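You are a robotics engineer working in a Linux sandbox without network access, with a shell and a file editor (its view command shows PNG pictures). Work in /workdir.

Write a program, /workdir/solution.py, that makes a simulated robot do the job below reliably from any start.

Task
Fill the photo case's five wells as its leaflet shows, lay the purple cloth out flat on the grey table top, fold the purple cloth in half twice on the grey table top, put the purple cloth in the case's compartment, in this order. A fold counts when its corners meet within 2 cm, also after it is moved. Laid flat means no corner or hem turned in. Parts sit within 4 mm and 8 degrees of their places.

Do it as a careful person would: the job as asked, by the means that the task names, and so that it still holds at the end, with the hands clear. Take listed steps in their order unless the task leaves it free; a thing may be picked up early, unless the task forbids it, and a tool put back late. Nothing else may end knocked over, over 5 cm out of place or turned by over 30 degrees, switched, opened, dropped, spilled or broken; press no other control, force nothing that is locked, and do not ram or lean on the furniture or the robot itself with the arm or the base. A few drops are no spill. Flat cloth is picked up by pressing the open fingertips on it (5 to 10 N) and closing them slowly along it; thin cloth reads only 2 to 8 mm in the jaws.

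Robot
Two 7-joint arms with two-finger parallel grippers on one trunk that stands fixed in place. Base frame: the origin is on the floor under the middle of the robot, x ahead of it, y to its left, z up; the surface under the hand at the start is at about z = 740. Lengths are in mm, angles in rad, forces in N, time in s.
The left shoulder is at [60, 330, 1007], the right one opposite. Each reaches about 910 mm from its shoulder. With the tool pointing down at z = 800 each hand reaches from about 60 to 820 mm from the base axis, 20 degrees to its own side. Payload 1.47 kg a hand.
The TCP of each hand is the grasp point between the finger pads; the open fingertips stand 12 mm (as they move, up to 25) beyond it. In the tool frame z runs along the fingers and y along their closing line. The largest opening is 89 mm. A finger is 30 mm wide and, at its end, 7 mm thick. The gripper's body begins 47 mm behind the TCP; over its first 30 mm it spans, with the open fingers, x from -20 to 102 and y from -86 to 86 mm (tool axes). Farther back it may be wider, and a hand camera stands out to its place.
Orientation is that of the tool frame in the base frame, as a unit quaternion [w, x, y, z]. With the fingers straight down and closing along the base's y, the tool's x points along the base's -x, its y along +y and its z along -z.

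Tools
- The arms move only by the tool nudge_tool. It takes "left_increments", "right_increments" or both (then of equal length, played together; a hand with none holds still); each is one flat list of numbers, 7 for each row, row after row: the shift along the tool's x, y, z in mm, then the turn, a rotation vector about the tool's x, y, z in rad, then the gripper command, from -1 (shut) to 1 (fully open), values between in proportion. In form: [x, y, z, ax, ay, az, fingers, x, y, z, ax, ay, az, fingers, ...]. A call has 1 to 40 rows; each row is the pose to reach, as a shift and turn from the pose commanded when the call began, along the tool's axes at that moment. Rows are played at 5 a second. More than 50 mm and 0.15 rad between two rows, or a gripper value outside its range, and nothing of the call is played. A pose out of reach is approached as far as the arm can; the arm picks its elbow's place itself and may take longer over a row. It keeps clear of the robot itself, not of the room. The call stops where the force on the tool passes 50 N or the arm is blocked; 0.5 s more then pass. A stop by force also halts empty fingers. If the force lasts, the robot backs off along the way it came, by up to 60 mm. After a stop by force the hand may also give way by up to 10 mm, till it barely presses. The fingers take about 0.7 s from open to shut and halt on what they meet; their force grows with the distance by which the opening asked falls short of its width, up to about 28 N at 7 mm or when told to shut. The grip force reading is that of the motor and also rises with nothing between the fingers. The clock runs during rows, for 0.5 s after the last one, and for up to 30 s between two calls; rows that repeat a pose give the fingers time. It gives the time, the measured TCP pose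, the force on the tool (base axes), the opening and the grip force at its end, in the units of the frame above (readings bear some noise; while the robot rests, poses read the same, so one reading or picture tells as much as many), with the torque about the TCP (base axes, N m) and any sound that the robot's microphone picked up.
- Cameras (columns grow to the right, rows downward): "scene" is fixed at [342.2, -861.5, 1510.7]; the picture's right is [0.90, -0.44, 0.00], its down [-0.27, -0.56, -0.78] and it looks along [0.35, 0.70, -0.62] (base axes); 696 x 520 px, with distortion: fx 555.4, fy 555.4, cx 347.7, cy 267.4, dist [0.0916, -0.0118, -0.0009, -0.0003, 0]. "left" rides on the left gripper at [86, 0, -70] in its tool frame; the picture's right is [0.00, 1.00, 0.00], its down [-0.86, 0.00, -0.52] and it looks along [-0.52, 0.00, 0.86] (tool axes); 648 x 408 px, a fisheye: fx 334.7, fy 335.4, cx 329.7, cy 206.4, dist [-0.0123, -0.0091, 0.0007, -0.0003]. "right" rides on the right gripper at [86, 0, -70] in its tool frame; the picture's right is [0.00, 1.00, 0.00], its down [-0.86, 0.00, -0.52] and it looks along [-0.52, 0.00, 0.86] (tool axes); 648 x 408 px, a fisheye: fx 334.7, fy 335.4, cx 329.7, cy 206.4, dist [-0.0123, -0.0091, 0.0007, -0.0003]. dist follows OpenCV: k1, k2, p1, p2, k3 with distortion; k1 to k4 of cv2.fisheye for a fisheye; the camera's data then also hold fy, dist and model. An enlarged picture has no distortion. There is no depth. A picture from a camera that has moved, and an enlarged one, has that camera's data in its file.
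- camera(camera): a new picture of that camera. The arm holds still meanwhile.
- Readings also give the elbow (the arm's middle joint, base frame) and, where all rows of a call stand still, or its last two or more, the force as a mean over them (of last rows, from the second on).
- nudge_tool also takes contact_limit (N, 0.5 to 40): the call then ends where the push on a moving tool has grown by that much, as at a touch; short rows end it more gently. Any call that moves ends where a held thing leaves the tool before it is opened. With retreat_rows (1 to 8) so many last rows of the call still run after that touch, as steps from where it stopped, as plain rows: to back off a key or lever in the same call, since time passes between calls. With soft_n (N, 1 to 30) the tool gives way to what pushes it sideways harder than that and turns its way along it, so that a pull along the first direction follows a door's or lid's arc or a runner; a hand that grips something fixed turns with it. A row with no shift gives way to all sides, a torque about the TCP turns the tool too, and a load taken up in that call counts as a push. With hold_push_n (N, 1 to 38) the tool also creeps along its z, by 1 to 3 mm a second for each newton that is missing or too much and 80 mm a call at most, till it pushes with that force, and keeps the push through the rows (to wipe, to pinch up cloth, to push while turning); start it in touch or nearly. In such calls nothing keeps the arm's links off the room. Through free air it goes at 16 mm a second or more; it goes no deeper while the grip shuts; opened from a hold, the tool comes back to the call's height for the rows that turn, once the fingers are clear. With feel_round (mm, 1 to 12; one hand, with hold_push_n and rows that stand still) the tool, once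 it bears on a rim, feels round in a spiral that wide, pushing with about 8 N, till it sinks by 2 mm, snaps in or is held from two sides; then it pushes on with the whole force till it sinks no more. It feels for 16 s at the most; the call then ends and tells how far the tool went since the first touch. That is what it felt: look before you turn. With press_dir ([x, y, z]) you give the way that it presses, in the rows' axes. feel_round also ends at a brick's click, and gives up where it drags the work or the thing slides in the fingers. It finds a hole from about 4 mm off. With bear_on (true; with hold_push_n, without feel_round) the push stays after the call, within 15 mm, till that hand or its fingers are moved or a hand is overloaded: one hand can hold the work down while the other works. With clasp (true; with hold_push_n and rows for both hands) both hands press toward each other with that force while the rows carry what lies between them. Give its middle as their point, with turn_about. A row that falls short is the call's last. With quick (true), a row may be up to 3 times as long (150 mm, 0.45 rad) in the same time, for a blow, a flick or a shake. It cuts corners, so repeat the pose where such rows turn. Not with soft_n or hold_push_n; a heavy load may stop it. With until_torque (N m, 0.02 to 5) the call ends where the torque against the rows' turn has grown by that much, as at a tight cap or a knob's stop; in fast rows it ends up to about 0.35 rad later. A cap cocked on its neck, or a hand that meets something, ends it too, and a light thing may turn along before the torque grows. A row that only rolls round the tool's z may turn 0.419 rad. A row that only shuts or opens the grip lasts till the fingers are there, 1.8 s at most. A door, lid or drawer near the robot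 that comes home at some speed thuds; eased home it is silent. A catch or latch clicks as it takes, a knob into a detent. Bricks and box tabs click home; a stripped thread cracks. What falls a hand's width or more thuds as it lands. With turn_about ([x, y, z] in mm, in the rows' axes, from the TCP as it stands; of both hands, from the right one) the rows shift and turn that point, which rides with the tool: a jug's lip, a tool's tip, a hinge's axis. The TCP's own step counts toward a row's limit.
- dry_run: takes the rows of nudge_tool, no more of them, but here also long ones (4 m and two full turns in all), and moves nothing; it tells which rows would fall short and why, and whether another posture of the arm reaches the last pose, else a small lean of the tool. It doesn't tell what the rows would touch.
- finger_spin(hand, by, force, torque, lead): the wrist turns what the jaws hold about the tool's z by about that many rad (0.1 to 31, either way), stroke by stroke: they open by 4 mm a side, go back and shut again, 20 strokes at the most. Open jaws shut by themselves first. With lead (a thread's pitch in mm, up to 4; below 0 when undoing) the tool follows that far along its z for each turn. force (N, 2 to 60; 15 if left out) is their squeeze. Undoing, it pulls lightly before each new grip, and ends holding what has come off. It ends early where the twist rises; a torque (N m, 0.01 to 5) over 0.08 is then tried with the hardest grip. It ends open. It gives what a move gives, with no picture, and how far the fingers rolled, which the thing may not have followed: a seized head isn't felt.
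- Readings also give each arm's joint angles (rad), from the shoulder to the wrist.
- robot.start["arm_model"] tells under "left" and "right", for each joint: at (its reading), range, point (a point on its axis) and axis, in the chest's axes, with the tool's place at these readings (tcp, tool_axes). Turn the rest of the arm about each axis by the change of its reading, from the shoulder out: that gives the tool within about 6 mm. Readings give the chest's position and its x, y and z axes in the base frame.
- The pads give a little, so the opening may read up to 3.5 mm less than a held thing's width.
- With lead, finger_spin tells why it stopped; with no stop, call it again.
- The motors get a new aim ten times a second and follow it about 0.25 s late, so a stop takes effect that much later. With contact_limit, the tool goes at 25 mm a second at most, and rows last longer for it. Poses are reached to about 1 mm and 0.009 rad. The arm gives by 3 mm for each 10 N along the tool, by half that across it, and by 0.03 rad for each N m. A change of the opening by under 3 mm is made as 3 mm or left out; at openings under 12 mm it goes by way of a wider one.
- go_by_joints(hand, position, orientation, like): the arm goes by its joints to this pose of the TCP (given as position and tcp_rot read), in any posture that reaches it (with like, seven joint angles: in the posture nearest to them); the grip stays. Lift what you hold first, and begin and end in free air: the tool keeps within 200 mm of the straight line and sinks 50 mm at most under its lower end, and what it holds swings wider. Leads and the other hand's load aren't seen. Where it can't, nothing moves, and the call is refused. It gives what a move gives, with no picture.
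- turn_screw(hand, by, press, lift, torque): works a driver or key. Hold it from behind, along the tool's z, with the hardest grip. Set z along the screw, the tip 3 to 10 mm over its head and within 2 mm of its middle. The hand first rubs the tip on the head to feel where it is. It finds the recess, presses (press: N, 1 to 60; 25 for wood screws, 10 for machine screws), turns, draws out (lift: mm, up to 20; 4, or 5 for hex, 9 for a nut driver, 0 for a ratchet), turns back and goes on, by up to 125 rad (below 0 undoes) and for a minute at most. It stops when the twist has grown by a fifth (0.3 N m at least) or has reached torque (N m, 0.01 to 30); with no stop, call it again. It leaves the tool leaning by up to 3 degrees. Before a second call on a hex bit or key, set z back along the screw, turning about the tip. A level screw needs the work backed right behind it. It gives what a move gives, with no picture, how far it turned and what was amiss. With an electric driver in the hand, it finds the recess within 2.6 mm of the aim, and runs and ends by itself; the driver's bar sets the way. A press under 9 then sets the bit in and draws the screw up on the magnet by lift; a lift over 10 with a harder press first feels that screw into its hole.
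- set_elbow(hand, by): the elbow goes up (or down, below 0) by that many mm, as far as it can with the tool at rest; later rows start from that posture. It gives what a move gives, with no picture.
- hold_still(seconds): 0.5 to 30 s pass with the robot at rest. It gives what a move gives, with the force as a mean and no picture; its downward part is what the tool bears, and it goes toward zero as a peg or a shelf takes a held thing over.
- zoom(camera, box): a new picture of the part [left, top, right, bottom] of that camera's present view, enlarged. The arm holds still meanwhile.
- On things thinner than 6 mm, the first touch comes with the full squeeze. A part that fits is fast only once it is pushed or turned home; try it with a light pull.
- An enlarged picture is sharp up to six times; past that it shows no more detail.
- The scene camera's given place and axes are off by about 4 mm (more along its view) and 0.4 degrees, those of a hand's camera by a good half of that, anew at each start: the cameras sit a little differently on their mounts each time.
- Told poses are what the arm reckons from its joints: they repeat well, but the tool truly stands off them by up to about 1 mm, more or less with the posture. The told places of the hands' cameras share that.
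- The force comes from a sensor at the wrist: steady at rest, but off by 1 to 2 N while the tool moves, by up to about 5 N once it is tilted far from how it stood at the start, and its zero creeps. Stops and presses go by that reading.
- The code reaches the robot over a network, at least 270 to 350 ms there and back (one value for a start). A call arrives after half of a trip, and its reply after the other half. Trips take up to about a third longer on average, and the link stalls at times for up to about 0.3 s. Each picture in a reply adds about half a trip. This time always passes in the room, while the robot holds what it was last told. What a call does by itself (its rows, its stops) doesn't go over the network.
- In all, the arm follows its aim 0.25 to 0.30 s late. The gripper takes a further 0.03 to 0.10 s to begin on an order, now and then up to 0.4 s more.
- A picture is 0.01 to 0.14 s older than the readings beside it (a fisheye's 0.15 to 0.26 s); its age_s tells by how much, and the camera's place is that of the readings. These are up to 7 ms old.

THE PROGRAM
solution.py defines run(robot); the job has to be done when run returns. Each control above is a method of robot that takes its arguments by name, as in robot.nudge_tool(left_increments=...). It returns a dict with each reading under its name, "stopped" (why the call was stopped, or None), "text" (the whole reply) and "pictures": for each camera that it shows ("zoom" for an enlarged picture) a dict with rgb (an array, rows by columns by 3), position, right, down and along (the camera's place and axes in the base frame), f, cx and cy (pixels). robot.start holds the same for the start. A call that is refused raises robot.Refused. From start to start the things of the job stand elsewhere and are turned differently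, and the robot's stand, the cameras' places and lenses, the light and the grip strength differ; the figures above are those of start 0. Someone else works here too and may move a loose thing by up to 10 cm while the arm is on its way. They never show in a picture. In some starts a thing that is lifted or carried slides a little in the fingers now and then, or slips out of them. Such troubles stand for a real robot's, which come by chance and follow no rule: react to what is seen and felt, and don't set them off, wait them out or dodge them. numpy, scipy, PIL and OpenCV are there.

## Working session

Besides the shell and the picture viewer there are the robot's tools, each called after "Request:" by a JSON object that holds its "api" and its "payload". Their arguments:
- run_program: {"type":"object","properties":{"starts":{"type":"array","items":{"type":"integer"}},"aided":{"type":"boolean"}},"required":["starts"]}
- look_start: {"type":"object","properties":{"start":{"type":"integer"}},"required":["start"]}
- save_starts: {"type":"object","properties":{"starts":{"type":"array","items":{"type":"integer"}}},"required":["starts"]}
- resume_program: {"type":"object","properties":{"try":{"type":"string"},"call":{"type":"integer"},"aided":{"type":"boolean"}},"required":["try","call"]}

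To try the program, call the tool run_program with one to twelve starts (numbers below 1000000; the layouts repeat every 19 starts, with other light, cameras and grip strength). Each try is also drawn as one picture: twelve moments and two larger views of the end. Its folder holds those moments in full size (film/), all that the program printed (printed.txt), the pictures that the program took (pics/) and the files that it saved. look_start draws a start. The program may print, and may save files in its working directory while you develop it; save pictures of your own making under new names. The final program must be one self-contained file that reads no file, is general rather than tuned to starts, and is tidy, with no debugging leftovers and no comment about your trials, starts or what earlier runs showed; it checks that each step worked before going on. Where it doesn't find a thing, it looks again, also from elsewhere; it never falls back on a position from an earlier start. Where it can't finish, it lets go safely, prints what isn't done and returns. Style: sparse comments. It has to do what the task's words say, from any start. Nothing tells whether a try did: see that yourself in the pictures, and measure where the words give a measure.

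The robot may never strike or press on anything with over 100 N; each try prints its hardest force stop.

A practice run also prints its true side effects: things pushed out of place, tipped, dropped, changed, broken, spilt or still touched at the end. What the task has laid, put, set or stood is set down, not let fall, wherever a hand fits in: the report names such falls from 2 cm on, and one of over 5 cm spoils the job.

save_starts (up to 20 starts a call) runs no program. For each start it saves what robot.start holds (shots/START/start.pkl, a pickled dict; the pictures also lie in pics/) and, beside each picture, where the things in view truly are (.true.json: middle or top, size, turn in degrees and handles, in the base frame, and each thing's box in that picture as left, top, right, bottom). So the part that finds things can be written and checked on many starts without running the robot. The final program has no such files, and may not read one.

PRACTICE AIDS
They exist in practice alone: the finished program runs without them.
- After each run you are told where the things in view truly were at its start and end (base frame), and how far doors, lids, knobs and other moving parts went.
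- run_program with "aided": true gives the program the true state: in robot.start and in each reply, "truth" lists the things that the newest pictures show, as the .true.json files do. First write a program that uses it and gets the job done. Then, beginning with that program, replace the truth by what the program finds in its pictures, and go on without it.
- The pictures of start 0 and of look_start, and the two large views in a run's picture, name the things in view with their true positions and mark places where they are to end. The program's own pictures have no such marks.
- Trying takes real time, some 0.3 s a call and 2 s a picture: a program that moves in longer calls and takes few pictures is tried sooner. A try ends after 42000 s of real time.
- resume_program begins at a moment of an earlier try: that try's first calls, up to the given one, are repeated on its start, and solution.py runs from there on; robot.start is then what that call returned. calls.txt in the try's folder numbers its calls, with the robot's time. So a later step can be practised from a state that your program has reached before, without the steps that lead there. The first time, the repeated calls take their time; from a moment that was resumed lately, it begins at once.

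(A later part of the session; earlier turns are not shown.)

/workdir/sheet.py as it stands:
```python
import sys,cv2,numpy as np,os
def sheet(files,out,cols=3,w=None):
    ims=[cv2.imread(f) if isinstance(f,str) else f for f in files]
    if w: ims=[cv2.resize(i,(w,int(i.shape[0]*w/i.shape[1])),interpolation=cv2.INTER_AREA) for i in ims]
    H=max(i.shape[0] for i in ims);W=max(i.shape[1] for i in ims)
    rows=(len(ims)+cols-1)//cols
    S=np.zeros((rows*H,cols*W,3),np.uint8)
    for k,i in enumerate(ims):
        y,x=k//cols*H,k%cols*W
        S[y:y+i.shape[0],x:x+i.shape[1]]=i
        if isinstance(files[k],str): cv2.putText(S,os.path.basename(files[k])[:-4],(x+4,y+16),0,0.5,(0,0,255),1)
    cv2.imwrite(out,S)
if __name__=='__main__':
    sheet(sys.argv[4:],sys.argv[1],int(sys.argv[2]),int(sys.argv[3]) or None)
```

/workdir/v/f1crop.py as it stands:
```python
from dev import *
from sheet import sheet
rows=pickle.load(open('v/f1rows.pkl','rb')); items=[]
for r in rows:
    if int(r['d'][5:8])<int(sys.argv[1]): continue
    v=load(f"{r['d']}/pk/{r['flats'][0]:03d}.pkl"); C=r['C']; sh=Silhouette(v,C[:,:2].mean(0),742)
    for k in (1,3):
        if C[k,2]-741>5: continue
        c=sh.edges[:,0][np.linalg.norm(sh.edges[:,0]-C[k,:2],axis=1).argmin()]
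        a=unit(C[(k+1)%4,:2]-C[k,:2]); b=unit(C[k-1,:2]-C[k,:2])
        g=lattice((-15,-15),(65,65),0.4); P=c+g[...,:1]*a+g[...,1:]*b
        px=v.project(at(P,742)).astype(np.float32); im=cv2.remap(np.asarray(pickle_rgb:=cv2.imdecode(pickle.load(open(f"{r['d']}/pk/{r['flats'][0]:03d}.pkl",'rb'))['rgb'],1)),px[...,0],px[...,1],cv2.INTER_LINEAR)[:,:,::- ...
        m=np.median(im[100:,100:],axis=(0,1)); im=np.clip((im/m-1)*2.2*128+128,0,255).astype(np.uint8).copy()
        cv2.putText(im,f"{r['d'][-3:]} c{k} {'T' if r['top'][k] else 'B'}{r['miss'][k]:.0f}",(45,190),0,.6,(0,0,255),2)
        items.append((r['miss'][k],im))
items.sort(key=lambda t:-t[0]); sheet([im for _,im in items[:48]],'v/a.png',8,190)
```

View /workdir/v/a.png

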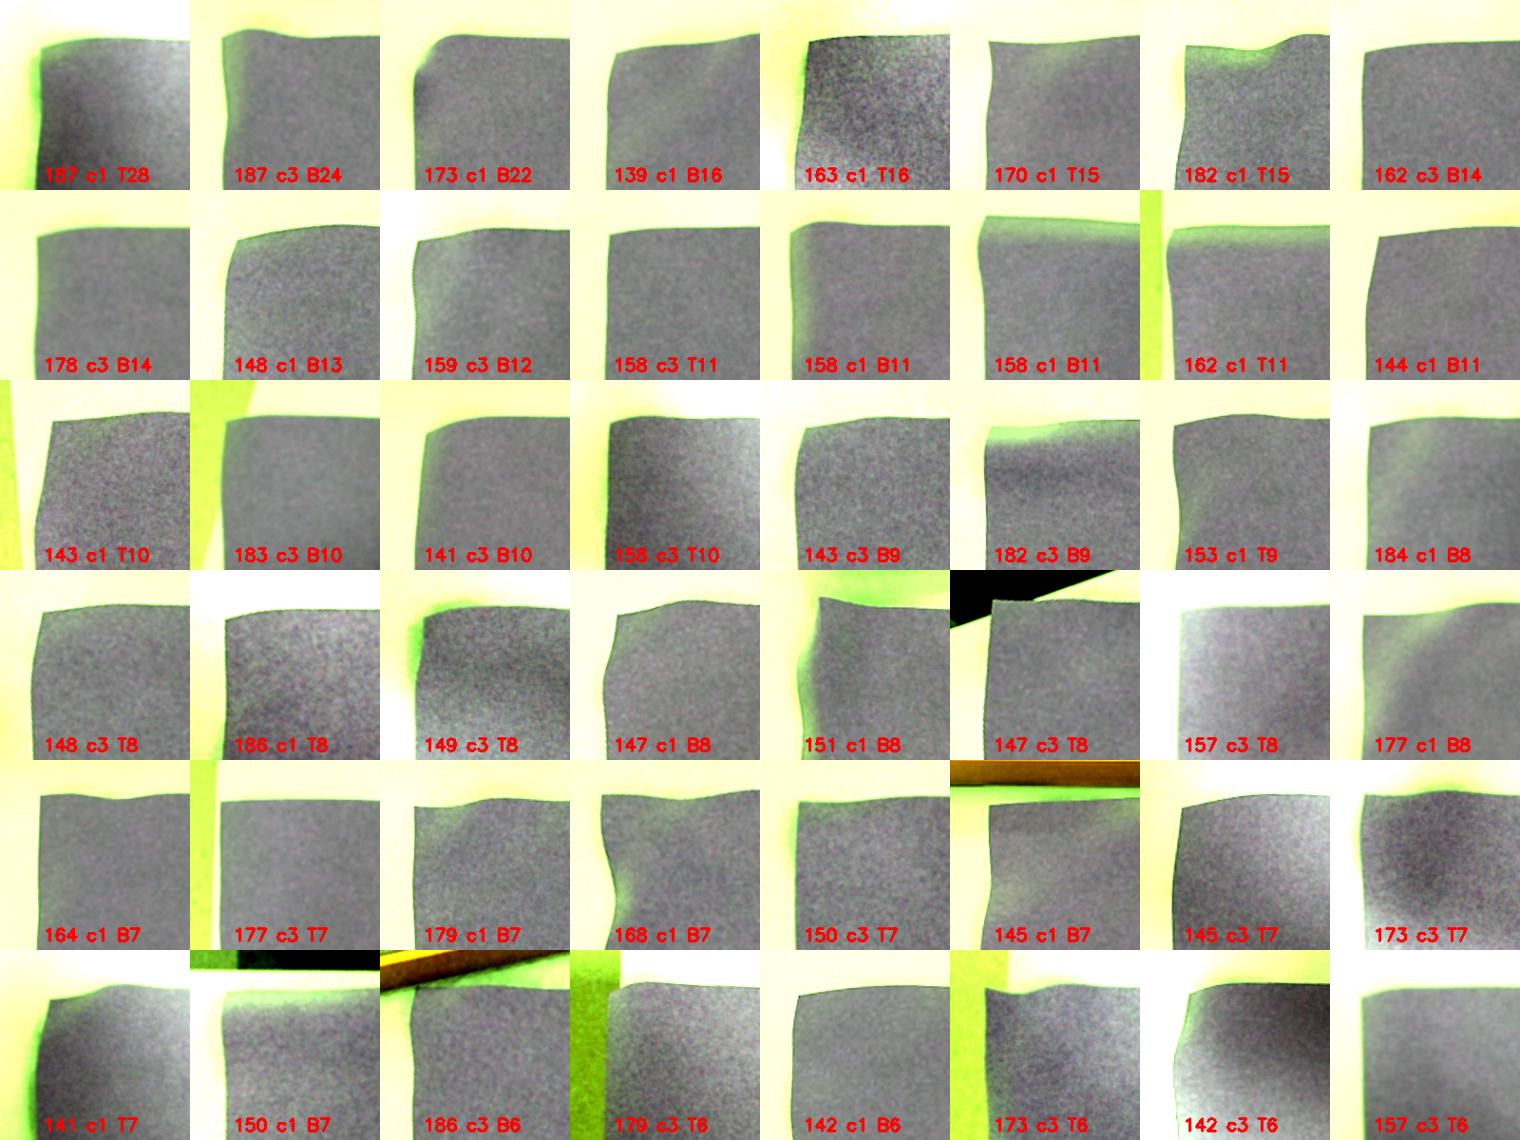

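```bash
cd /workdir
./lx 066_start181 286 319 200 | grep -v 'camera {' | cut -c1-200; grep -h 'REP seen' runs/066_start1{78,79,80,81,82,83,84,85,86}/log.txt | cut -c1-100
```

```text
[286] zoom {camera: left,box: [253,98,411,256]}
survey [562,218] 25 [([646,134],0),([645,305],0),([477,302],0),([481,132],0)] [170,166,173,169]
   true [[646,309,742],[647,300,743],[640,303,741],[642,305,742]] 0.26 752 d [9,8,3,6,9,7]
  REP seen fwd [1,-1,-5,4] lat [-4,-2,2,3] z [0,1,1,2] max 9 [88,32]
[287] {left: 7,right: 7} t=676 L[369,429,1032] F[0.4,0.4,-0.1] w88 q[0.3,-0.6,-0.5,2.3,-0.3,1.4,0.2] R[369,-430,1032] F[0,0.8,0.4] w32 q[-0.4,-0.5,0.1,2.3,0,1.3,-2.3]
[288] {right: 8} t=679 R[549,-230,1201] F[-0.1,0.7,0.3] w32 q[-0.3,0.1,0.3,1.3,0.4,1.7,-1.5]
  room [647,-62] [589,-156] 93 [564,219]
  inside 300
  oblong [166,169,169,172] 2 3 -2.8
PHASE put the cloth in the compartment
[290] {left: 8,right: 8} t=682 L[369,429,1031] F[0.3,0.1,-0.2] w88 q[0.4,-0.6,-0.5,2.3,-0.3,1.4,-0.1] R[369,-430,1032] F[0.1,0.9,0.8] w32 q[-0.5,-0.5,0.1,2.3,0.1,1.3,-1.8]
[291] {right: 8} t=685 R[550,-230,1201] F[-0.3,0.5,0.2] w32 q[-0.3,0.1,0.3,1.3,0.4,1.7,-1.5]
  room [647,-62] [589,-156] 93 [564,219]
  stow 5.8 left -90 [[550,127,770],[567,-29,831],[575,-179,789]] [49,49,49,49,49,49,49,49,35,35,40]
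[293] set_elbow {hand: left,by: 1682597229451562} t=689 L[369,429,1031] F[0.1,0.4,0] w88 q[0.1,-0.6,-0.3,2.3,-0.2,1.3,-0.2]
[294] {left: 21,right: 21} t=695 L[495,128,853] F[0,0.6,-0.3] w45 q[0.6,0.2,0.1,2.2,-1,1,-1.5] R[391,-405,1053] F[-0.2,0.5,0.6] w32 q[-0.4,-0.5,0.2,2.2,0.1,1.4,-1.7]
[295] {left: 5,right: 5} t=697 L[512,87,826] F[-0.2,0.6,-0.6] w39 q[0.7,0.4,0.1,2,-1.1,1.1,-1.8] R[370,-429,1032] F[-0.2,0.4,0.2] w32 q[-0.5,-0.5,0.1,2.3,0.1,1.3,-1.7]
  match 142 729
[297] {left: 20,right: 20} t=703 L[516,194,1077] F[0.3,0.4,-0.4] w80 q[0.5,-0.3,-0.1,2.2,-0.4,0.9,-0] R[370,-429,1032] F[-0.1,0.8,0.7] w32 q[-0.4,-0.5,0.1,2.3,0,1.3,-2]
[298] {left: 7,right: 7} t=705 L[517,219,1139] F[0.3,0.3,-0.4] w88 q[0.4,-0.4,-0.1,2.1,-0.2,1,0.4] R[369,-430,1032] F[-0.2,0.6,0.4] w32 q[-0.4,-0.5,0.1,2.3,0,1.3,-2]
[300] zoom {camera: left,box: [251,99,410,257]}
survey [562,218] 25 [([646,135],0),([645,305],0),([476,302],0),([481,132],0)] [169,166,172,169]
   true [[646,309,742],[647,300,743],[640,303,741],[642,305,742]] 0.26 752 d [9,8,3,6,9,7]
  REP seen fwd [1,-1,-5,4] lat [-4,-2,2,3] z [0,1,1,2] max 9 [88,32]
[301] {left: 7,right: 7} t=709 L[369,430,1031] F[0.5,0.2,0] w88 q[0.2,-0.6,-0.4,2.3,-0.2,1.4,0.2] R[370,-429,1032] F[0.2,0.6,0.3] w32 q[-0.3,-0.5,0,2.3,0,1.3,-2.3]
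[302] {right: 8} t=713 R[550,-231,1199] F[0.1,0.8,0.7] w32 q[-0.2,0.1,0.2,1.3,0.4,1.7,-1.5]
  room [647,-62] [589,-156] 93 [564,219]
  inside 300
  oblong [166,169,169,172] 2 3 -2.8
PHASE put the cloth in the compartment
[304] {left: 8,right: 8} t=717 L[369,429,1031] F[0.4,0.4,-0.2] w88 q[0.3,-0.6,-0.5,2.3,-0.3,1.4,-0.1] R[369,-427,1032] F[-0.2,1,0.4] w32 q[-0.4,-0.5,0.1,2.3,0,1.3,-1.7]
[305] {right: 8} t=720 R[549,-231,1200] F[-0.3,0.7,0.3] w32 q[-0.2,0.1,0.2,1.3,0.4,1.7,-1.5]
  room [647,-62] [589,-156] 93 [564,219]
  stow 2.2 right -90 [[559,148,775],[572,-16,833],[583,-175,787]] [13,24,24,34,34,34,34,34,34,34,34]
[307] {left: 12,right: 12} t=727 L[369,430,1032] F[0.3,0.3,-0.3] w88 q[0.3,-0.6,-0.5,2.3,-0.3,1.4,-0.4] R[558,131,845] F[-0.2,0.6,0.3] w40 q[0.6,0.7,0.2,1.5,-0.2,0.7,0.9]
  match 0 1028
[309] {right: 15,contact_limit: 5} t=732 R[559,131,772] F[-0.1,0.4,0.5] w40 q[0.6,0.8,0.1,1.5,-0.2,0.6,0.9]
[310] {right: 10,hold_push_n: 4} t=735 R[559,150,768] F[-0.1,0.3,0.7] w3.3 q[0.7,0.9,0.1,1.4,-0.2,0.6,0.9]
[311] zoom {camera: right,box: [183,114,476,403]}
  nipped 3.3 311
   true [[647,311,742],[647,302,743],[641,305,741],[643,307,742]] 0.24 761 d [9,7,3,6,9,6]
[312] {right: 19} t=740 R[581,-143,805] F[-0.6,0.5,0.5] w3.3 q[-0.7,0.6,0.9,2.3,0.1,0.1,-0]
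  w [3.3]
   true [[683,8,750],[676,-8,749],[678,5,746],[678,5,747]] 0.22 800 d [17,13,1,7,7,13]
[313] {right: 9,contact_limit: 6} t=743 R[583,-175,785] F[-0.5,0.9,0.7] w3.3 q[-0.7,0.7,0.9,2.3,0.1,0.1,-0.1]
[314] {right: 2} t=744 R[583,-163,793] F[-0.4,0.5,0.5] w32 q[-0.7,0.6,0.9,2.3,0.1,0.1,-0]
[315] {right: 4} t=746 R[575,-175,858] F[-0.6,0.6,0] w32 q[-0.9,0.5,1.1,2.3,0.2,0.3,-0]
[317] {left: 8,right: 8} t=749 L[370,430,1032] F[0.2,0.2,0] w88 q[0.4,-0.7,-0.6,2.3,-0.3,1.4,-0.7] R[539,-101,1139] F[-0.1,0.7,0.5] w88 q[-1.7,0.2,2.4,1.8,-0.4,1.1,0.7]
[319] zoom {camera: right,box: [248,94,407,253]}
survey [591,-96] 25 [([671,-183],0),([679,-15],0),([509,-8],0),([505,-180],0)] [168,171,171,171]
   true [[681,-10,748],[677,-26,749],[676,-14,746],[677,-13,747]] 0.25 763 d [17,12,2,5,7,13]
  REP seen fwd [-2,-3,-6,10] lat [-2,-1,3,-1] z [5,6,7,8] max 17 [88,88]
  REP seen fwd [10.0, -3.0, -4.0, -3.0] lat [5.0, -0.0, -3.0, -1.0] z [0.0, 5.0, 5.0, 6.0] max 17 [8
  REP seen fwd [2.0, -1.0, -1.0, 1.0] lat [-2.0, 2.0, -2.0, 1.0] z [0.0, 5.0, 5.0, 6.0] max 7 [88.4,
  REP seen fwd [1.0, -3.0, 0.0, 1.0] lat [-1.0, 0.0, -2.0, 2.0] z [6.0, 9.0, 9.0, 10.0] max 5 [88.4,
  REP seen fwd [8.0, -6.0, -5.0, 3.0] lat [1.0, -6.0, 3.0, 2.0] z [0.0, 0.0, 0.0, 2.0] max 16 [89.0,
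  REP seen fwd [3.0, -3.0, -4.0, 3.0] lat [-4.0, -2.0, 5.0, 2.0] z [0.0, 1.0, 2.0, 3.0] max 12 [89.0
  REP seen fwd [2.0, -3.0, -4.0, 4.0] lat [-4.0, -2.0, 4.0, 1.0] z [5.0, 6.0, 7.0, 8.0] max 10 [89.0
  REP seen fwd [14.0, -4.0, -5.0, -4.0] lat [2.0, 0.0, -3.0, 0.0] z [6.0, 2.0, 3.0, 7.0] max 20 [32.
  REP seen fwd [14.0, -4.0, -5.0, -4.0] lat [2.0, 0.0, -3.0, 0.0] z [6.0, 2.0, 3.0, 7.0] max 20 [38.
  REP seen fwd [1.0, -0.0, -1.0, -0.0] lat [-3.0, 4.0, -3.0, 1.0] z [0.0, 0.0, 1.0, 4.0] max 7 [88.9
  REP seen fwd [-0.0, 0.0, -2.0, 2.0] lat [-2.0, 3.0, -2.0, 2.0] z [5.0, 5.0, 7.0, 11.0] max 7 [88.9
  REP seen fwd [10.0, -7.0, -8.0, 5.0] lat [3.0, -5.0, 1.0, 1.0] z [1.0, 0.0, 0.0, 2.0] max 19 [88.5
  REP seen fwd [1.0, -1.0, -5.0, 4.0] lat [-4.0, -2.0, 2.0, 3.0] z [0.0, 1.0, 1.0, 2.0] max 9 [88.5,
  REP seen fwd [1.0, -1.0, -5.0, 4.0] lat [-4.0, -2.0, 2.0, 3.0] z [0.0, 1.0, 1.0, 2.0] max 9 [88.8,
  REP seen fwd [-2.0, -3.0, -6.0, 10.0] lat [-2.0, -1.0, 3.0, -1.0] z [5.0, 6.0, 7.0, 8.0] max 17 [8
  REP seen fwd [17.0, -7.0, -9.0, -2.0] lat [4.0, -1.0, -5.0, 2.0] z [0.0, 0.0, 7.0, 4.0] max 29 [88
  REP seen fwd [3.0, -0.0, -5.0, 2.0] lat [-2.0, 1.0, -3.0, 3.0] z [0.0, 1.0, 7.0, 4.0] max 11 [88.3
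  REP seen fwd [1.0, -1.0, -3.0, 2.0] lat [0.0, 1.0, -5.0, 4.0] z [5.0, 6.0, 14.0, 10.0] max 11 [88.
  REP seen fwd [6.0, 1.0, -4.0, -2.0] lat [-14.0, 5.0, 4.0, 5.0] z [-1.0, 0.0, 1.0, 2.0] max 21 [88.
  REP seen fwd [0.0, 0.0, -0.0, -0.0] lat [-5.0, 1.0, 1.0, 3.0] z [0.0, 0.0, 1.0, 2.0] max 8 [88.8, 
  REP seen fwd [4.0, 0.0, -1.0, -3.0] lat [-2.0, 0.0, -1.0, 2.0] z [5.0, 5.0, 6.0, 7.0] max 8 [88.8,
  REP seen fwd [12.0, -7.0, -5.0, -0.0] lat [7.0, 2.0, -6.0, -3.0] z [2.0, 0.0, 3.0, 4.0] max 22 [88
  REP seen fwd [-0.0, -4.0, -0.0, 4.0] lat [-5.0, 5.0, -0.0, 0.0] z [0.0, 0.0, 2.0, 3.0] max 10 [88.
  REP seen fwd [-2.0, -3.0, 0.0, 5.0] lat [-2.0, 4.0, -1.0, -1.0] z [5.0, 6.0, 7.0, 8.0] max 10 [88.
  REP seen fwd [4.0, -5.0, -3.0, 5.0] lat [2.0, -6.0, 2.0, 2.0] z [0.0, 0.0, 4.0, 5.0] max 14 [88.8,
  REP seen fwd [1.0, -2.0, -3.0, 5.0] lat [-1.0, -1.0, 1.0, 1.0] z [0.0, 1.0, 6.0, 6.0] max 9 [88.5,
  REP seen fwd [-1.0, -3.0, -2.0, 7.0] lat [-1.0, -0.0, 1.0, 1.0] z [5.0, 6.0, 11.0, 11.0] max 11 [8
  REP seen fwd [21.0, -7.0, -8.0, -5.0] lat [13.0, -26.0, 5.0, 7.0] z [5.0, 4.0, 14.0, 14.0] max 48 
  REP seen fwd [21.0, -7.0, -8.0, -5.0] lat [13.0, -26.0, 5.0, 7.0] z [5.0, 4.0, 14.0, 14.0] max 48 
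  REP seen fwd [1.0, -1.0, -2.0, 1.0] lat [-5.0, 1.0, 0.0, 3.0] z [0.0, 0.0, 5.0, 4.0] max 9 [88.5, 
  REP seen fwd [-0.0, -1.0, -2.0, 2.0] lat [-4.0, 2.0, 0.0, 2.0] z [5.0, 5.0, 10.0, 9.0] max 7 [88.5
```

```bash
cd /workdir && cat src/base.py
```

```text
from contextlib import suppress
from functools import cache, cached_property
from itertools import cycle, islice, permutations, product

import cv2
import numpy as np
from scipy import ndimage
from scipy.interpolate import BPoly
from scipy.spatial import ConvexHull
from scipy.spatial.transform import Rotation

TABLE_Z = 740.0
UP = np.array([0.0, 0.0, 1.0])
MAX_OPENING = 89.0
CAMERA_IN_TOOL = np.array([86.0, 0.0, -70.0])
CAMERA_PITCH = 31.1
GRIPPER_BODY = np.array([[[-24, -52, -90], [24, 52, -47]], [[-58, -20, -123], [-24, 20, -85]],
                         [[-37, -52, -160], [37, 52, -90]], [[-45, -55, -270], [45, 55, -160]],
                         [[74, -14, -101], [110, 14, -68]]], float)


class GiveUp(Exception):
    """A step cannot be finished."""


# ---------------------------------------------------------------- geometry

def norm(v):
    return float(np.linalg.norm(v))


def unit(v):
    v = np.asarray(v, float)
    return v / np.maximum(np.linalg.norm(v, axis=-1, keepdims=True), 1e-9)


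def dot(a, b):
    return (a * b).sum(-1)


def ramp(value, zero, one):
    return np.clip((value - zero) / (one - zero), 0, 1)


def at(xy, z):
    xy = np.asarray(xy, float)[..., :2]
    return np.concatenate([xy, np.broadcast_to(z, xy.shape[:-1])[..., None]], -1)


def heading(degrees):
    a = np.radians(degrees)
    return np.stack([np.cos(a), np.sin(a)], -1)


def bearing(v):
    return float(np.degrees(np.arctan2(v[1], v[0])))


def wrap(degrees):
    return (degrees + 180.0) % 360.0 - 180.0


def left_of(v):
    return np.array([-v[1], v[0]])


def turn(axis, degrees):
    return Rotation.from_rotvec(unit(axis) * np.radians(degrees)).as_matrix()


def angle_between(a, b):
    return float(np.degrees(np.arccos(np.clip(unit(a) @ unit(b), -1, 1))))


def lattice(low, high, step):
    """Points of a grid, x along its columns."""
    return np.dstack(np.meshgrid(np.arange(low[0], high[0], step), np.arange(low[1], high[1], step))).astype(float)


def tool_axes(yaw, pitch=0.0, roll=0.0):
    """Fingers down, the camera facing `yaw`; pitch swings the fingertips toward that heading."""
    return turn(UP, yaw) @ np.diag([-1.0, 1.0, -1.0]) @ turn([0, 1, 0], -pitch) @ turn([0, 0, 1], roll)


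def tip_length(opening):
    """How far the fingertips stand beyond the TCP; the linkage pushes them out as it shuts."""
    return np.sqrt(55.0 ** 2 - (opening / 2 - 8) ** 2) - 29.5


def upper_side(rot):
    """The way from the lower finger to the upper one; nil if they stand about level."""
    return np.sign(rot[2, 1]) * (abs(rot[2, 1]) > 0.25) * rot[:, 1]


def finger_blocks(opening):
    """Pads and links as (low corner, high corner) in the tool's axes."""
    blocks = np.array([[[-15.5, 0, -41], [15.5, 7, 0]], [[-8, 7, -41], [8, 14, -12]],
                       [[-15, 0, -65], [15, 21, -41]], [[-8, 15, -100], [8, 50, -60]]]) + [0, opening / 2, tip_length(opening)]
    return [*blocks, *np.sort(blocks * [1, -1, 1], axis=1)]


def skin(blocks, step):
    """Points over the faces of blocks."""
    points = []
    for low, high in blocks:
        grid = np.stack(np.meshgrid(*[np.linspace(a, b, int(np.ceil((b - a) / step)) + 1) for a, b in zip(low, high)]), -1)
        points.append(grid[((grid == low) | (grid == high)).any(-1)])
    return np.vstack(points)


@cache
def gripper_points(opening):
    return np.vstack([skin(finger_blocks(opening), 11), skin(GRIPPER_BODY, 24)])


class Prism:
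    """The convex hull of some points on the table, up to a height."""

    def __init__(self, points, top):
        self.sides, self.top = ConvexHull(points).equations, top

    def gap(self, points):
        return (np.asarray(points, float)[..., :2] @ self.sides[:, :2].T + self.sides[:, 2]).max(-1)

    def distance(self, points):
        side, above = self.gap(points), points[..., 2] - self.top
        return np.hypot(np.maximum(side, 0), np.maximum(above, 0)) + np.minimum(np.maximum(side, above), 0)


class Box(Prism):
    """An upright box standing on the table; `yaw` is the heading of its length."""

    def __init__(self, centre, yaw, length, width, top=TABLE_Z):
        self.centre, self.yaw, self.top = np.array(centre[:2], float), yaw, top
        self.half = np.array([length, width]) / 2
        self.axes = np.array([heading(yaw), heading(yaw + 90)])

    def point(self, local):
        return self.centre + np.asarray(local, float) @ self.axes

    def local(self, points):
        return (np.asarray(points, float)[..., :2] - self.centre) @ self.axes.T

    def corners(self):
        return self.point(self.half * [[1, 1], [-1, 1], [-1, -1], [1, -1]])

    def outline(self, per_side=16):
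        corners, steps = self.corners(), np.arange(per_side)[:, None, None] / per_side
        return (corners + steps * (np.roll(corners, -1, 0) - corners)).reshape(-1, 2)

    def gap(self, points):
        """Distance from the footprint, negative inside it."""
        over = np.abs(self.local(points)) - self.half
        return np.linalg.norm(np.maximum(over, 0), axis=-1) + np.minimum(over.max(-1), 0)


# ---------------------------------------------------------------- cameras

class View:
    """A picture with its camera model."""

    def __init__(self, picture, tool=None, mount=None, cast=(0, 0, 0)):
        self.rgb = np.ascontiguousarray(picture["rgb"], np.uint8)
        self.size = np.array(self.rgb.shape[1::-1])
        self.cast = cast
        self.told_origin = np.array(picture["position"], float)
        axes = np.array([picture["right"], picture["down"], picture["along"]], float).T
        u, _, vt = np.linalg.svd(axes)
        self.told_axes = u @ vt
        self.focal = np.array([picture["f"], picture.get("fy", picture["f"])], float)
        self.centre = np.array([picture["cx"], picture["cy"]], float)
        self.model = picture.get("model")
        self.dist = np.array(picture.get("dist", np.zeros(5)), float)
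        self.tool = tool
        self.remount(mount)

    def remount(self, mount):
        self.origin, self.axes = self.told_origin, self.told_axes
        if mount is not None and self.tool is not None:
            tool_rot = self.tool[1]
            self.origin = self.told_origin + tool_rot @ mount[:3]
            self.axes = Rotation.from_rotvec(tool_rot @ mount[3:] / 1000).as_matrix() @ self.told_axes

    @cached_property
    def raw_tone(self):
        red, green, blue = cv2.split(np.log((cv2.GaussianBlur(self.rgb.astype(np.float32), (0, 0), 0.8) + 8) / 160))
        tone = cv2.merge([red - green, green - blue, (red + green + blue) / 3])
        for block in [*finger_blocks(self.tool[2]), GRIPPER_BODY[0]] if self.tool else []:
            points = self.tool[0] + skin([block + [[-1], [1]]], 15) @ self.tool[1].T
            hull = cv2.convexHull(np.int32(np.clip(self.project(points), -9999, 9999)))
            cv2.fillConvexPoly(tone, hull, (np.nan,) * 3)
        return tone

    def tone_at(self, pixels):
        """Logs of red over green, green over blue and brightness; NaN outside the picture and on the gripper."""
        flat = np.asarray(pixels, np.float32).reshape(-1, 2)
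        rows = np.zeros((len(flat) // 1024 + 1, 1024, 2), np.float32)
        rows.reshape(-1, 2)[:len(flat)] = np.clip(flat, -9, 9999)
        tone = cv2.remap(self.raw_tone, rows, None, cv2.INTER_LINEAR, borderValue=(np.nan,) * 3)
        return tone.reshape(-1, 3)[:len(flat)].reshape(np.shape(pixels)[:-1] + (3,)) - np.float32(self.cast)

    def tone(self, points):
        return self.tone_at(self.project(points))

    def _spread(self, theta):
        k, t2 = self.dist, theta * theta
        return 1 + t2 * (k[0] + t2 * (k[1] + t2 * (k[2] + t2 * k[3])))

    def _distort(self, xy):
        k1, k2, p1, p2, k3 = self.dist
        x, y = xy[..., 0], xy[..., 1]
        r2 = np.minimum(x * x + y * y, 1.5)
        gain = 1 + r2 * (k1 + r2 * (k2 + r2 * k3))
        return np.stack([x * gain + 2 * p1 * x * y + p2 * (r2 + 2 * x * x),
                         y * gain + p1 * (r2 + 2 * y * y) + 2 * p2 * x * y], -1)

    def project(self, points):
        local = (np.asarray(points, float) - self.origin) @ self.axes
        if self.model == "fisheye":
            radius = np.maximum(np.hypot(local[..., 0], local[..., 1]), 1e-9)
            theta = np.minimum(np.arctan2(radius, local[..., 2]), 1.6)
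            xy = local[..., :2] * (theta * self._spread(theta) / radius)[..., None]
        else:
            xy = local[..., :2] / np.maximum(local[..., 2:], 1e-3)
            if self.model is not None:
                xy = self._distort(xy)
        return xy * self.focal + self.centre

    def rays(self, pixels):
        seen = (np.asarray(pixels, float) - self.centre) / self.focal
        if self.model == "fisheye":
            radius = np.maximum(np.linalg.norm(seen, axis=-1, keepdims=True), 1e-9)
            theta = radius
            for _ in range(8):
                theta = radius / self._spread(theta)
            local = np.concatenate([seen / radius * np.sin(theta), np.cos(theta)], -1)
        else:
            xy = seen
            if self.model is not None:
                for _ in range(8):
                    xy = xy + seen - self._distort(xy)
            local = np.concatenate([xy, np.ones_like(xy[..., :1])], -1)
        world = local @ self.axes.T
        return world / np.linalg.norm(world, axis=-1, keepdims=True)

    def on_plane(self, pixels, z):
        ray = self.rays(pixels)
        return self.origin + ray * (z - self.origin[2]) / np.minimum(ray[..., 2:], -1e-3)


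def largest_blob(mask):
    labels, count = ndimage.label(mask)
    return labels == 1 + np.argmax(np.bincount(labels.ravel())[1:]) if count else mask > 0


def disc(radius):
    return cv2.getStructuringElement(cv2.MORPH_ELLIPSE, (2 * radius + 1, 2 * radius + 1))
```

```bash
cd /workdir && sed -n 1,110p src/roomsee.py; grep -h 'seated? macro' runs/066*/log.txt | awk '{print $NF}' | sort -n | tr '\n' ' '
```

```text
# ---------------------------------------------------------------- colours and edges

def near(value, middle, half_width):
    return ramp(np.abs(value - middle), 1.5 * half_width, 0.5 * half_width)


COLOURS = {
    "orange": lambda rg, gb, light: ramp(rg + gb, 0.58, 0.7) * ramp(rg, 0.08, 0.16),
    "wood": lambda rg, gb, light: near(rg, 0.17, 0.08) * near(gb, 0.29, 0.13),
    "foam": lambda rg, gb, light: near(rg, 0, 0.08) * near(gb, -0.05, 0.08) * ramp(light, -0.15, -0.4),
    "purple": lambda rg, gb, light: ramp(gb, -0.12, -0.28) * ramp(rg, 0.02, 0.1),
    "sheen": lambda rg, gb, light: ramp(rg - gb, 0.13, 0.23) * ramp(rg, 0.01, 0.05) * ramp(gb, -0.03, -0.08),
    "lined": lambda *tone: np.maximum(COLOURS["orange"](*tone), 0.65 * COLOURS["purple"](*tone)),
    "green": lambda rg, gb, light: ramp(rg, -0.15, -0.35) * ramp(gb, 0.08, 0.22),
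    "yellow": lambda rg, gb, light: ramp(gb - 2.2 * rg, -0.02, 0.15) * ramp(gb, 0.25, 0.5) * ramp(rg, -0.1, 0),
    "blue": lambda rg, gb, light: ramp(rg + gb, -0.06, -0.3) * ramp(rg, 0.0, -0.08),
    "black": lambda rg, gb, light: ramp(light, -0.45, -0.8) * ramp(rg - gb, 0.45, 0.3),
    "white": lambda rg, gb, light: near(rg, 0.02, 0.08) * near(gb, 0.03, 0.12) * ramp(light, -0.5, 0.4),
    "cream": lambda rg, gb, light: near(rg, 0.04, 0.09) * near(gb, 0.08, 0.12) * ramp(light, -0.7, -0.1),
}


def likeness(tone, colour):
    """From 0 to 1; a half where the picture shows nothing."""
    return np.nan_to_num(COLOURS[colour](*np.moveaxis(tone, -1, 0)), nan=0.5)


def find_edges(view, points, outward, reach, contrast):
    """Pixels of the best edge within `reach` mm of each point, its normal in mm per pixel, and its sharpness."""
    pixels = view.project(points)
    tangent = view.project(points + outward) - pixels
    scale = view.focal[0] / np.linalg.norm(points - view.origin, axis=1)
    normals = unit(tangent)
    steps = np.linspace(-1, 1, 31)
    offsets = np.maximum(reach * scale, 3)[:, None] * steps
    probes = pixels[:, None] + normals[:, None] * offsets[..., None]
    gap = normals[:, None] * np.maximum(offsets[:, -1] / 12, 1.2)[:, None, None]
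    strength = np.nan_to_num(contrast(view.tone_at(probes - gap) - view.tone_at(probes + gap))) * (1 - 0.5 * steps ** 2)
    best, rows = np.clip(strength.argmax(1), 1, 29), np.arange(len(points))
    before, peak, after = (strength[rows, best + k] for k in (-1, 0, 1))
    fine = np.clip((before - after) / np.minimum(2 * (before - 2 * peak + after), -1e-9), -1, 1)
    found = pixels + normals * (offsets[rows, best] + fine * offsets[:, 16])[:, None]
    return found, normals / scale[:, None], ramp(peak, 0.02, 0.1), np.isfinite(view.tone_at(pixels)[:, 0])


def any_step(change):
    return np.linalg.norm(change, axis=-1)


def darker_inside(change):
    return -change[..., 2]


def warmer_inside(change):
    return change[..., 0] + change[..., 1]


def fit_edges(views, outline, guess, reaches, contrast, slack=None):
    """Fit `outline(values, view) -> points, outward` to the pictures; also gives the share of it that was seen."""
    values = guess = np.array(guess, float)
    slack = np.full(len(guess), 1e3) if slack is None else np.array(slack, float)

    def misses(trial):
        shapes = [outline(trial, view)[0] for view in views]
        return np.concatenate([((view.project(shape) - found) * normals).sum(1)
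                               for view, shape, (found, normals, _, _) in zip(views, shapes, edges)])

    for reach in reaches:
        edges = [find_edges(view, *outline(values, view), reach, contrast) for view in views]
        sharp, shown = (np.concatenate([edge[k] for edge in edges]) for k in (2, 3))
        miss, step = misses(values), np.zeros(len(values))
        slopes = np.array([misses(values + nudge) - miss for nudge in np.eye(len(values)) / 100]).T * 100
        for _ in range(8):
            trusted = slopes.T * sharp ** 2 / (1 + ((miss + slopes @ step) / (reach / 4)) ** 2)
            step = -np.linalg.solve(trusted @ slopes + np.diag(slack ** -2), trusted @ miss + (values - guess) / slack ** 2)
        values = values + step
    return values, float(sharp @ (np.abs(misses(values)) < 0.4 * reaches[-1]) / max(shown.sum(), len(shown) / 3))


# ---------------------------------------------------------------- seeing the room

TABLE_SIZE = (797.0, 920.0)
CASE_SIZE, CASE_TOP, CASE_FLOOR = (336.0, 216.0), TABLE_Z + 26, TABLE_Z + 5
COMPARTMENT_AT, COMPARTMENT_SIZE = (56.0, 0.0), (216.0, 208.0)
FOAM_AT, FOAM_SIZE, WELL_DEPTH = (-108.0, 0.0), (112.0, 208.0), 14.0
CASE_BLOCKS = [((-110, 0), (116, 216)), ((166, 0), (4, 216)), ((0, 106), (336, 4)), ((0, -106), (336, 4))]
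BOARD_SIZE, BOARD_TOP = (320.0, 80.0), TABLE_Z + 9
FIELD = (np.array([120.0, -760.0]), np.array([1000.0, 640.0]))


def colour_cast(view):
    """The tint of the grey table top, the commonest in the middle of the work space."""
    tone = view.tone(at(lattice((380, -350), (750, 350), 5), TABLE_Z)).reshape(-1, 3) + view.cast
    tint = tone[np.abs(tone).max(1) < 0.4, :2]
    middle = np.median(tint, axis=0)
    return np.r_[np.median(tint[np.abs(tint - middle).max(1) < 0.06], axis=0), 0]


def find_table(left_view, right_view):
    grid = lattice(*FIELD, 2)
    left, right = (view.tone(at(grid, TABLE_Z)) for view in (left_view, right_view))
    xs, ys = grid[0, :, 0], grid[:, 0, 1]
    light = np.median(np.nan_to_num(np.where(ys[:, None] > 0, left[..., 2], right[..., 2]))[np.abs(ys) < 330], axis=0)
    rise = np.exp(ndimage.minimum_filter1d(light, 13, origin=-6)[3:]) - np.exp(light[:-3])
    front = xs[np.argmax(rise * (xs[:-3] < 480))] + 3
    strip = (xs > front + 10) & (xs < front + 480)
    wood = np.median(likeness(right[:, strip], "wood"), axis=1)
    light = np.median(np.nan_to_num(left[:, strip, 2]), axis=1)
35.5 38.0 42.2 43.1 44.2 46.6 50.7 52.1 53.4 53.7 53.8 54.9 56.5 57.2 61.6 66.4 67.4 68.2 68.9 69.9 70.2 73.3 74.5 77.5 78.8 78.9 81.0 81.6 81.7 82.6 83.1 83.1 83.6 83.7 83.9 84.0 84.2 84.3 84.9 85.1 85.2 85.3 86.0 86.3 86.4 87.2 87.5 87.5 88.0 88.4 88.6 88.6 88.7 88.7 89.7 91.3 91.6 92.2 92.7 93.4 93.5 94.4 
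```

```bash
cd /workdir; ls; cat src/ORDER; wc -l src/*; cat build.py; cat ed.py
```

```text
brief.py
build.py
corners.py
crop.py
dev.py
ed.py
exp.py
fake.py
fk.sh
flats.py
folds.py
grid.py
last.py
lay.py
lg.py
ll
lx
mkset.py
pics
pk.py
py
runs
seq.py
sheet.py
shots
show.py
solution.py
src
start0
story.py
surveys.py
t1.py
t2.py
t3.py
t4.py
t5.py
t6.py
t7.py
t8.py
t9.py
truth.py
v
zs
base motion roomsee partsee room parts clothsee clothplan cloth main
     1 src/ORDER
   257 src/base.py
   565 src/cloth.py
   189 src/clothplan.py
   141 src/clothsee.py
   110 src/main.py
   245 src/motion.py
   263 src/parts.py
   165 src/partsee.py
   144 src/room.py
   216 src/roomsee.py
  2296 total
"""build.py [dev]: dev = thin loader of a frozen copy with logging; else the final file"""
import sys,re,time
src=''.join(open(f'/workdir/src/{f}.py').read() for f in open('/workdir/src/ORDER').read().split())
if sys.argv[1:]:
    spy=open('/workdir/dev.py').read(); spy=spy[spy.index('class Spy'):]
    out=src+'\nimport sys,time,pickle,os,json\n'+spy
    for f in sys.argv[2:]: out+=open(f).read()
else:
    lines=[l for l in src.split('\n') if not re.match(r'\s*(say\(|Spy\.me)',l) and not l.endswith('# dev')]
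    out='\n'.join(lines)
compile(out,'solution.py','exec'); open('/workdir/solution.py','w').write(out); print(len(out.split('\n')),'lines')
def sub(f,a,b,n=1):
    f=f if '/' in f else f'/workdir/src/{f}.py'
    s=open(f).read(); assert a in s,(f,a); open(f,'w').write(s.replace(a,b) if n==0 else s.replace(a,b,n))
def cut(f,a,b,new):
    """replace from a up to (not including) b; b None = end"""
    f=f if '/' in f else f'/workdir/src/{f}.py'
    s=open(f).read(); i=s.index(a); j=len(s) if b is None else s.index(b,i+1); open(f,'w').write(s[:i]+new+s[j:])
```

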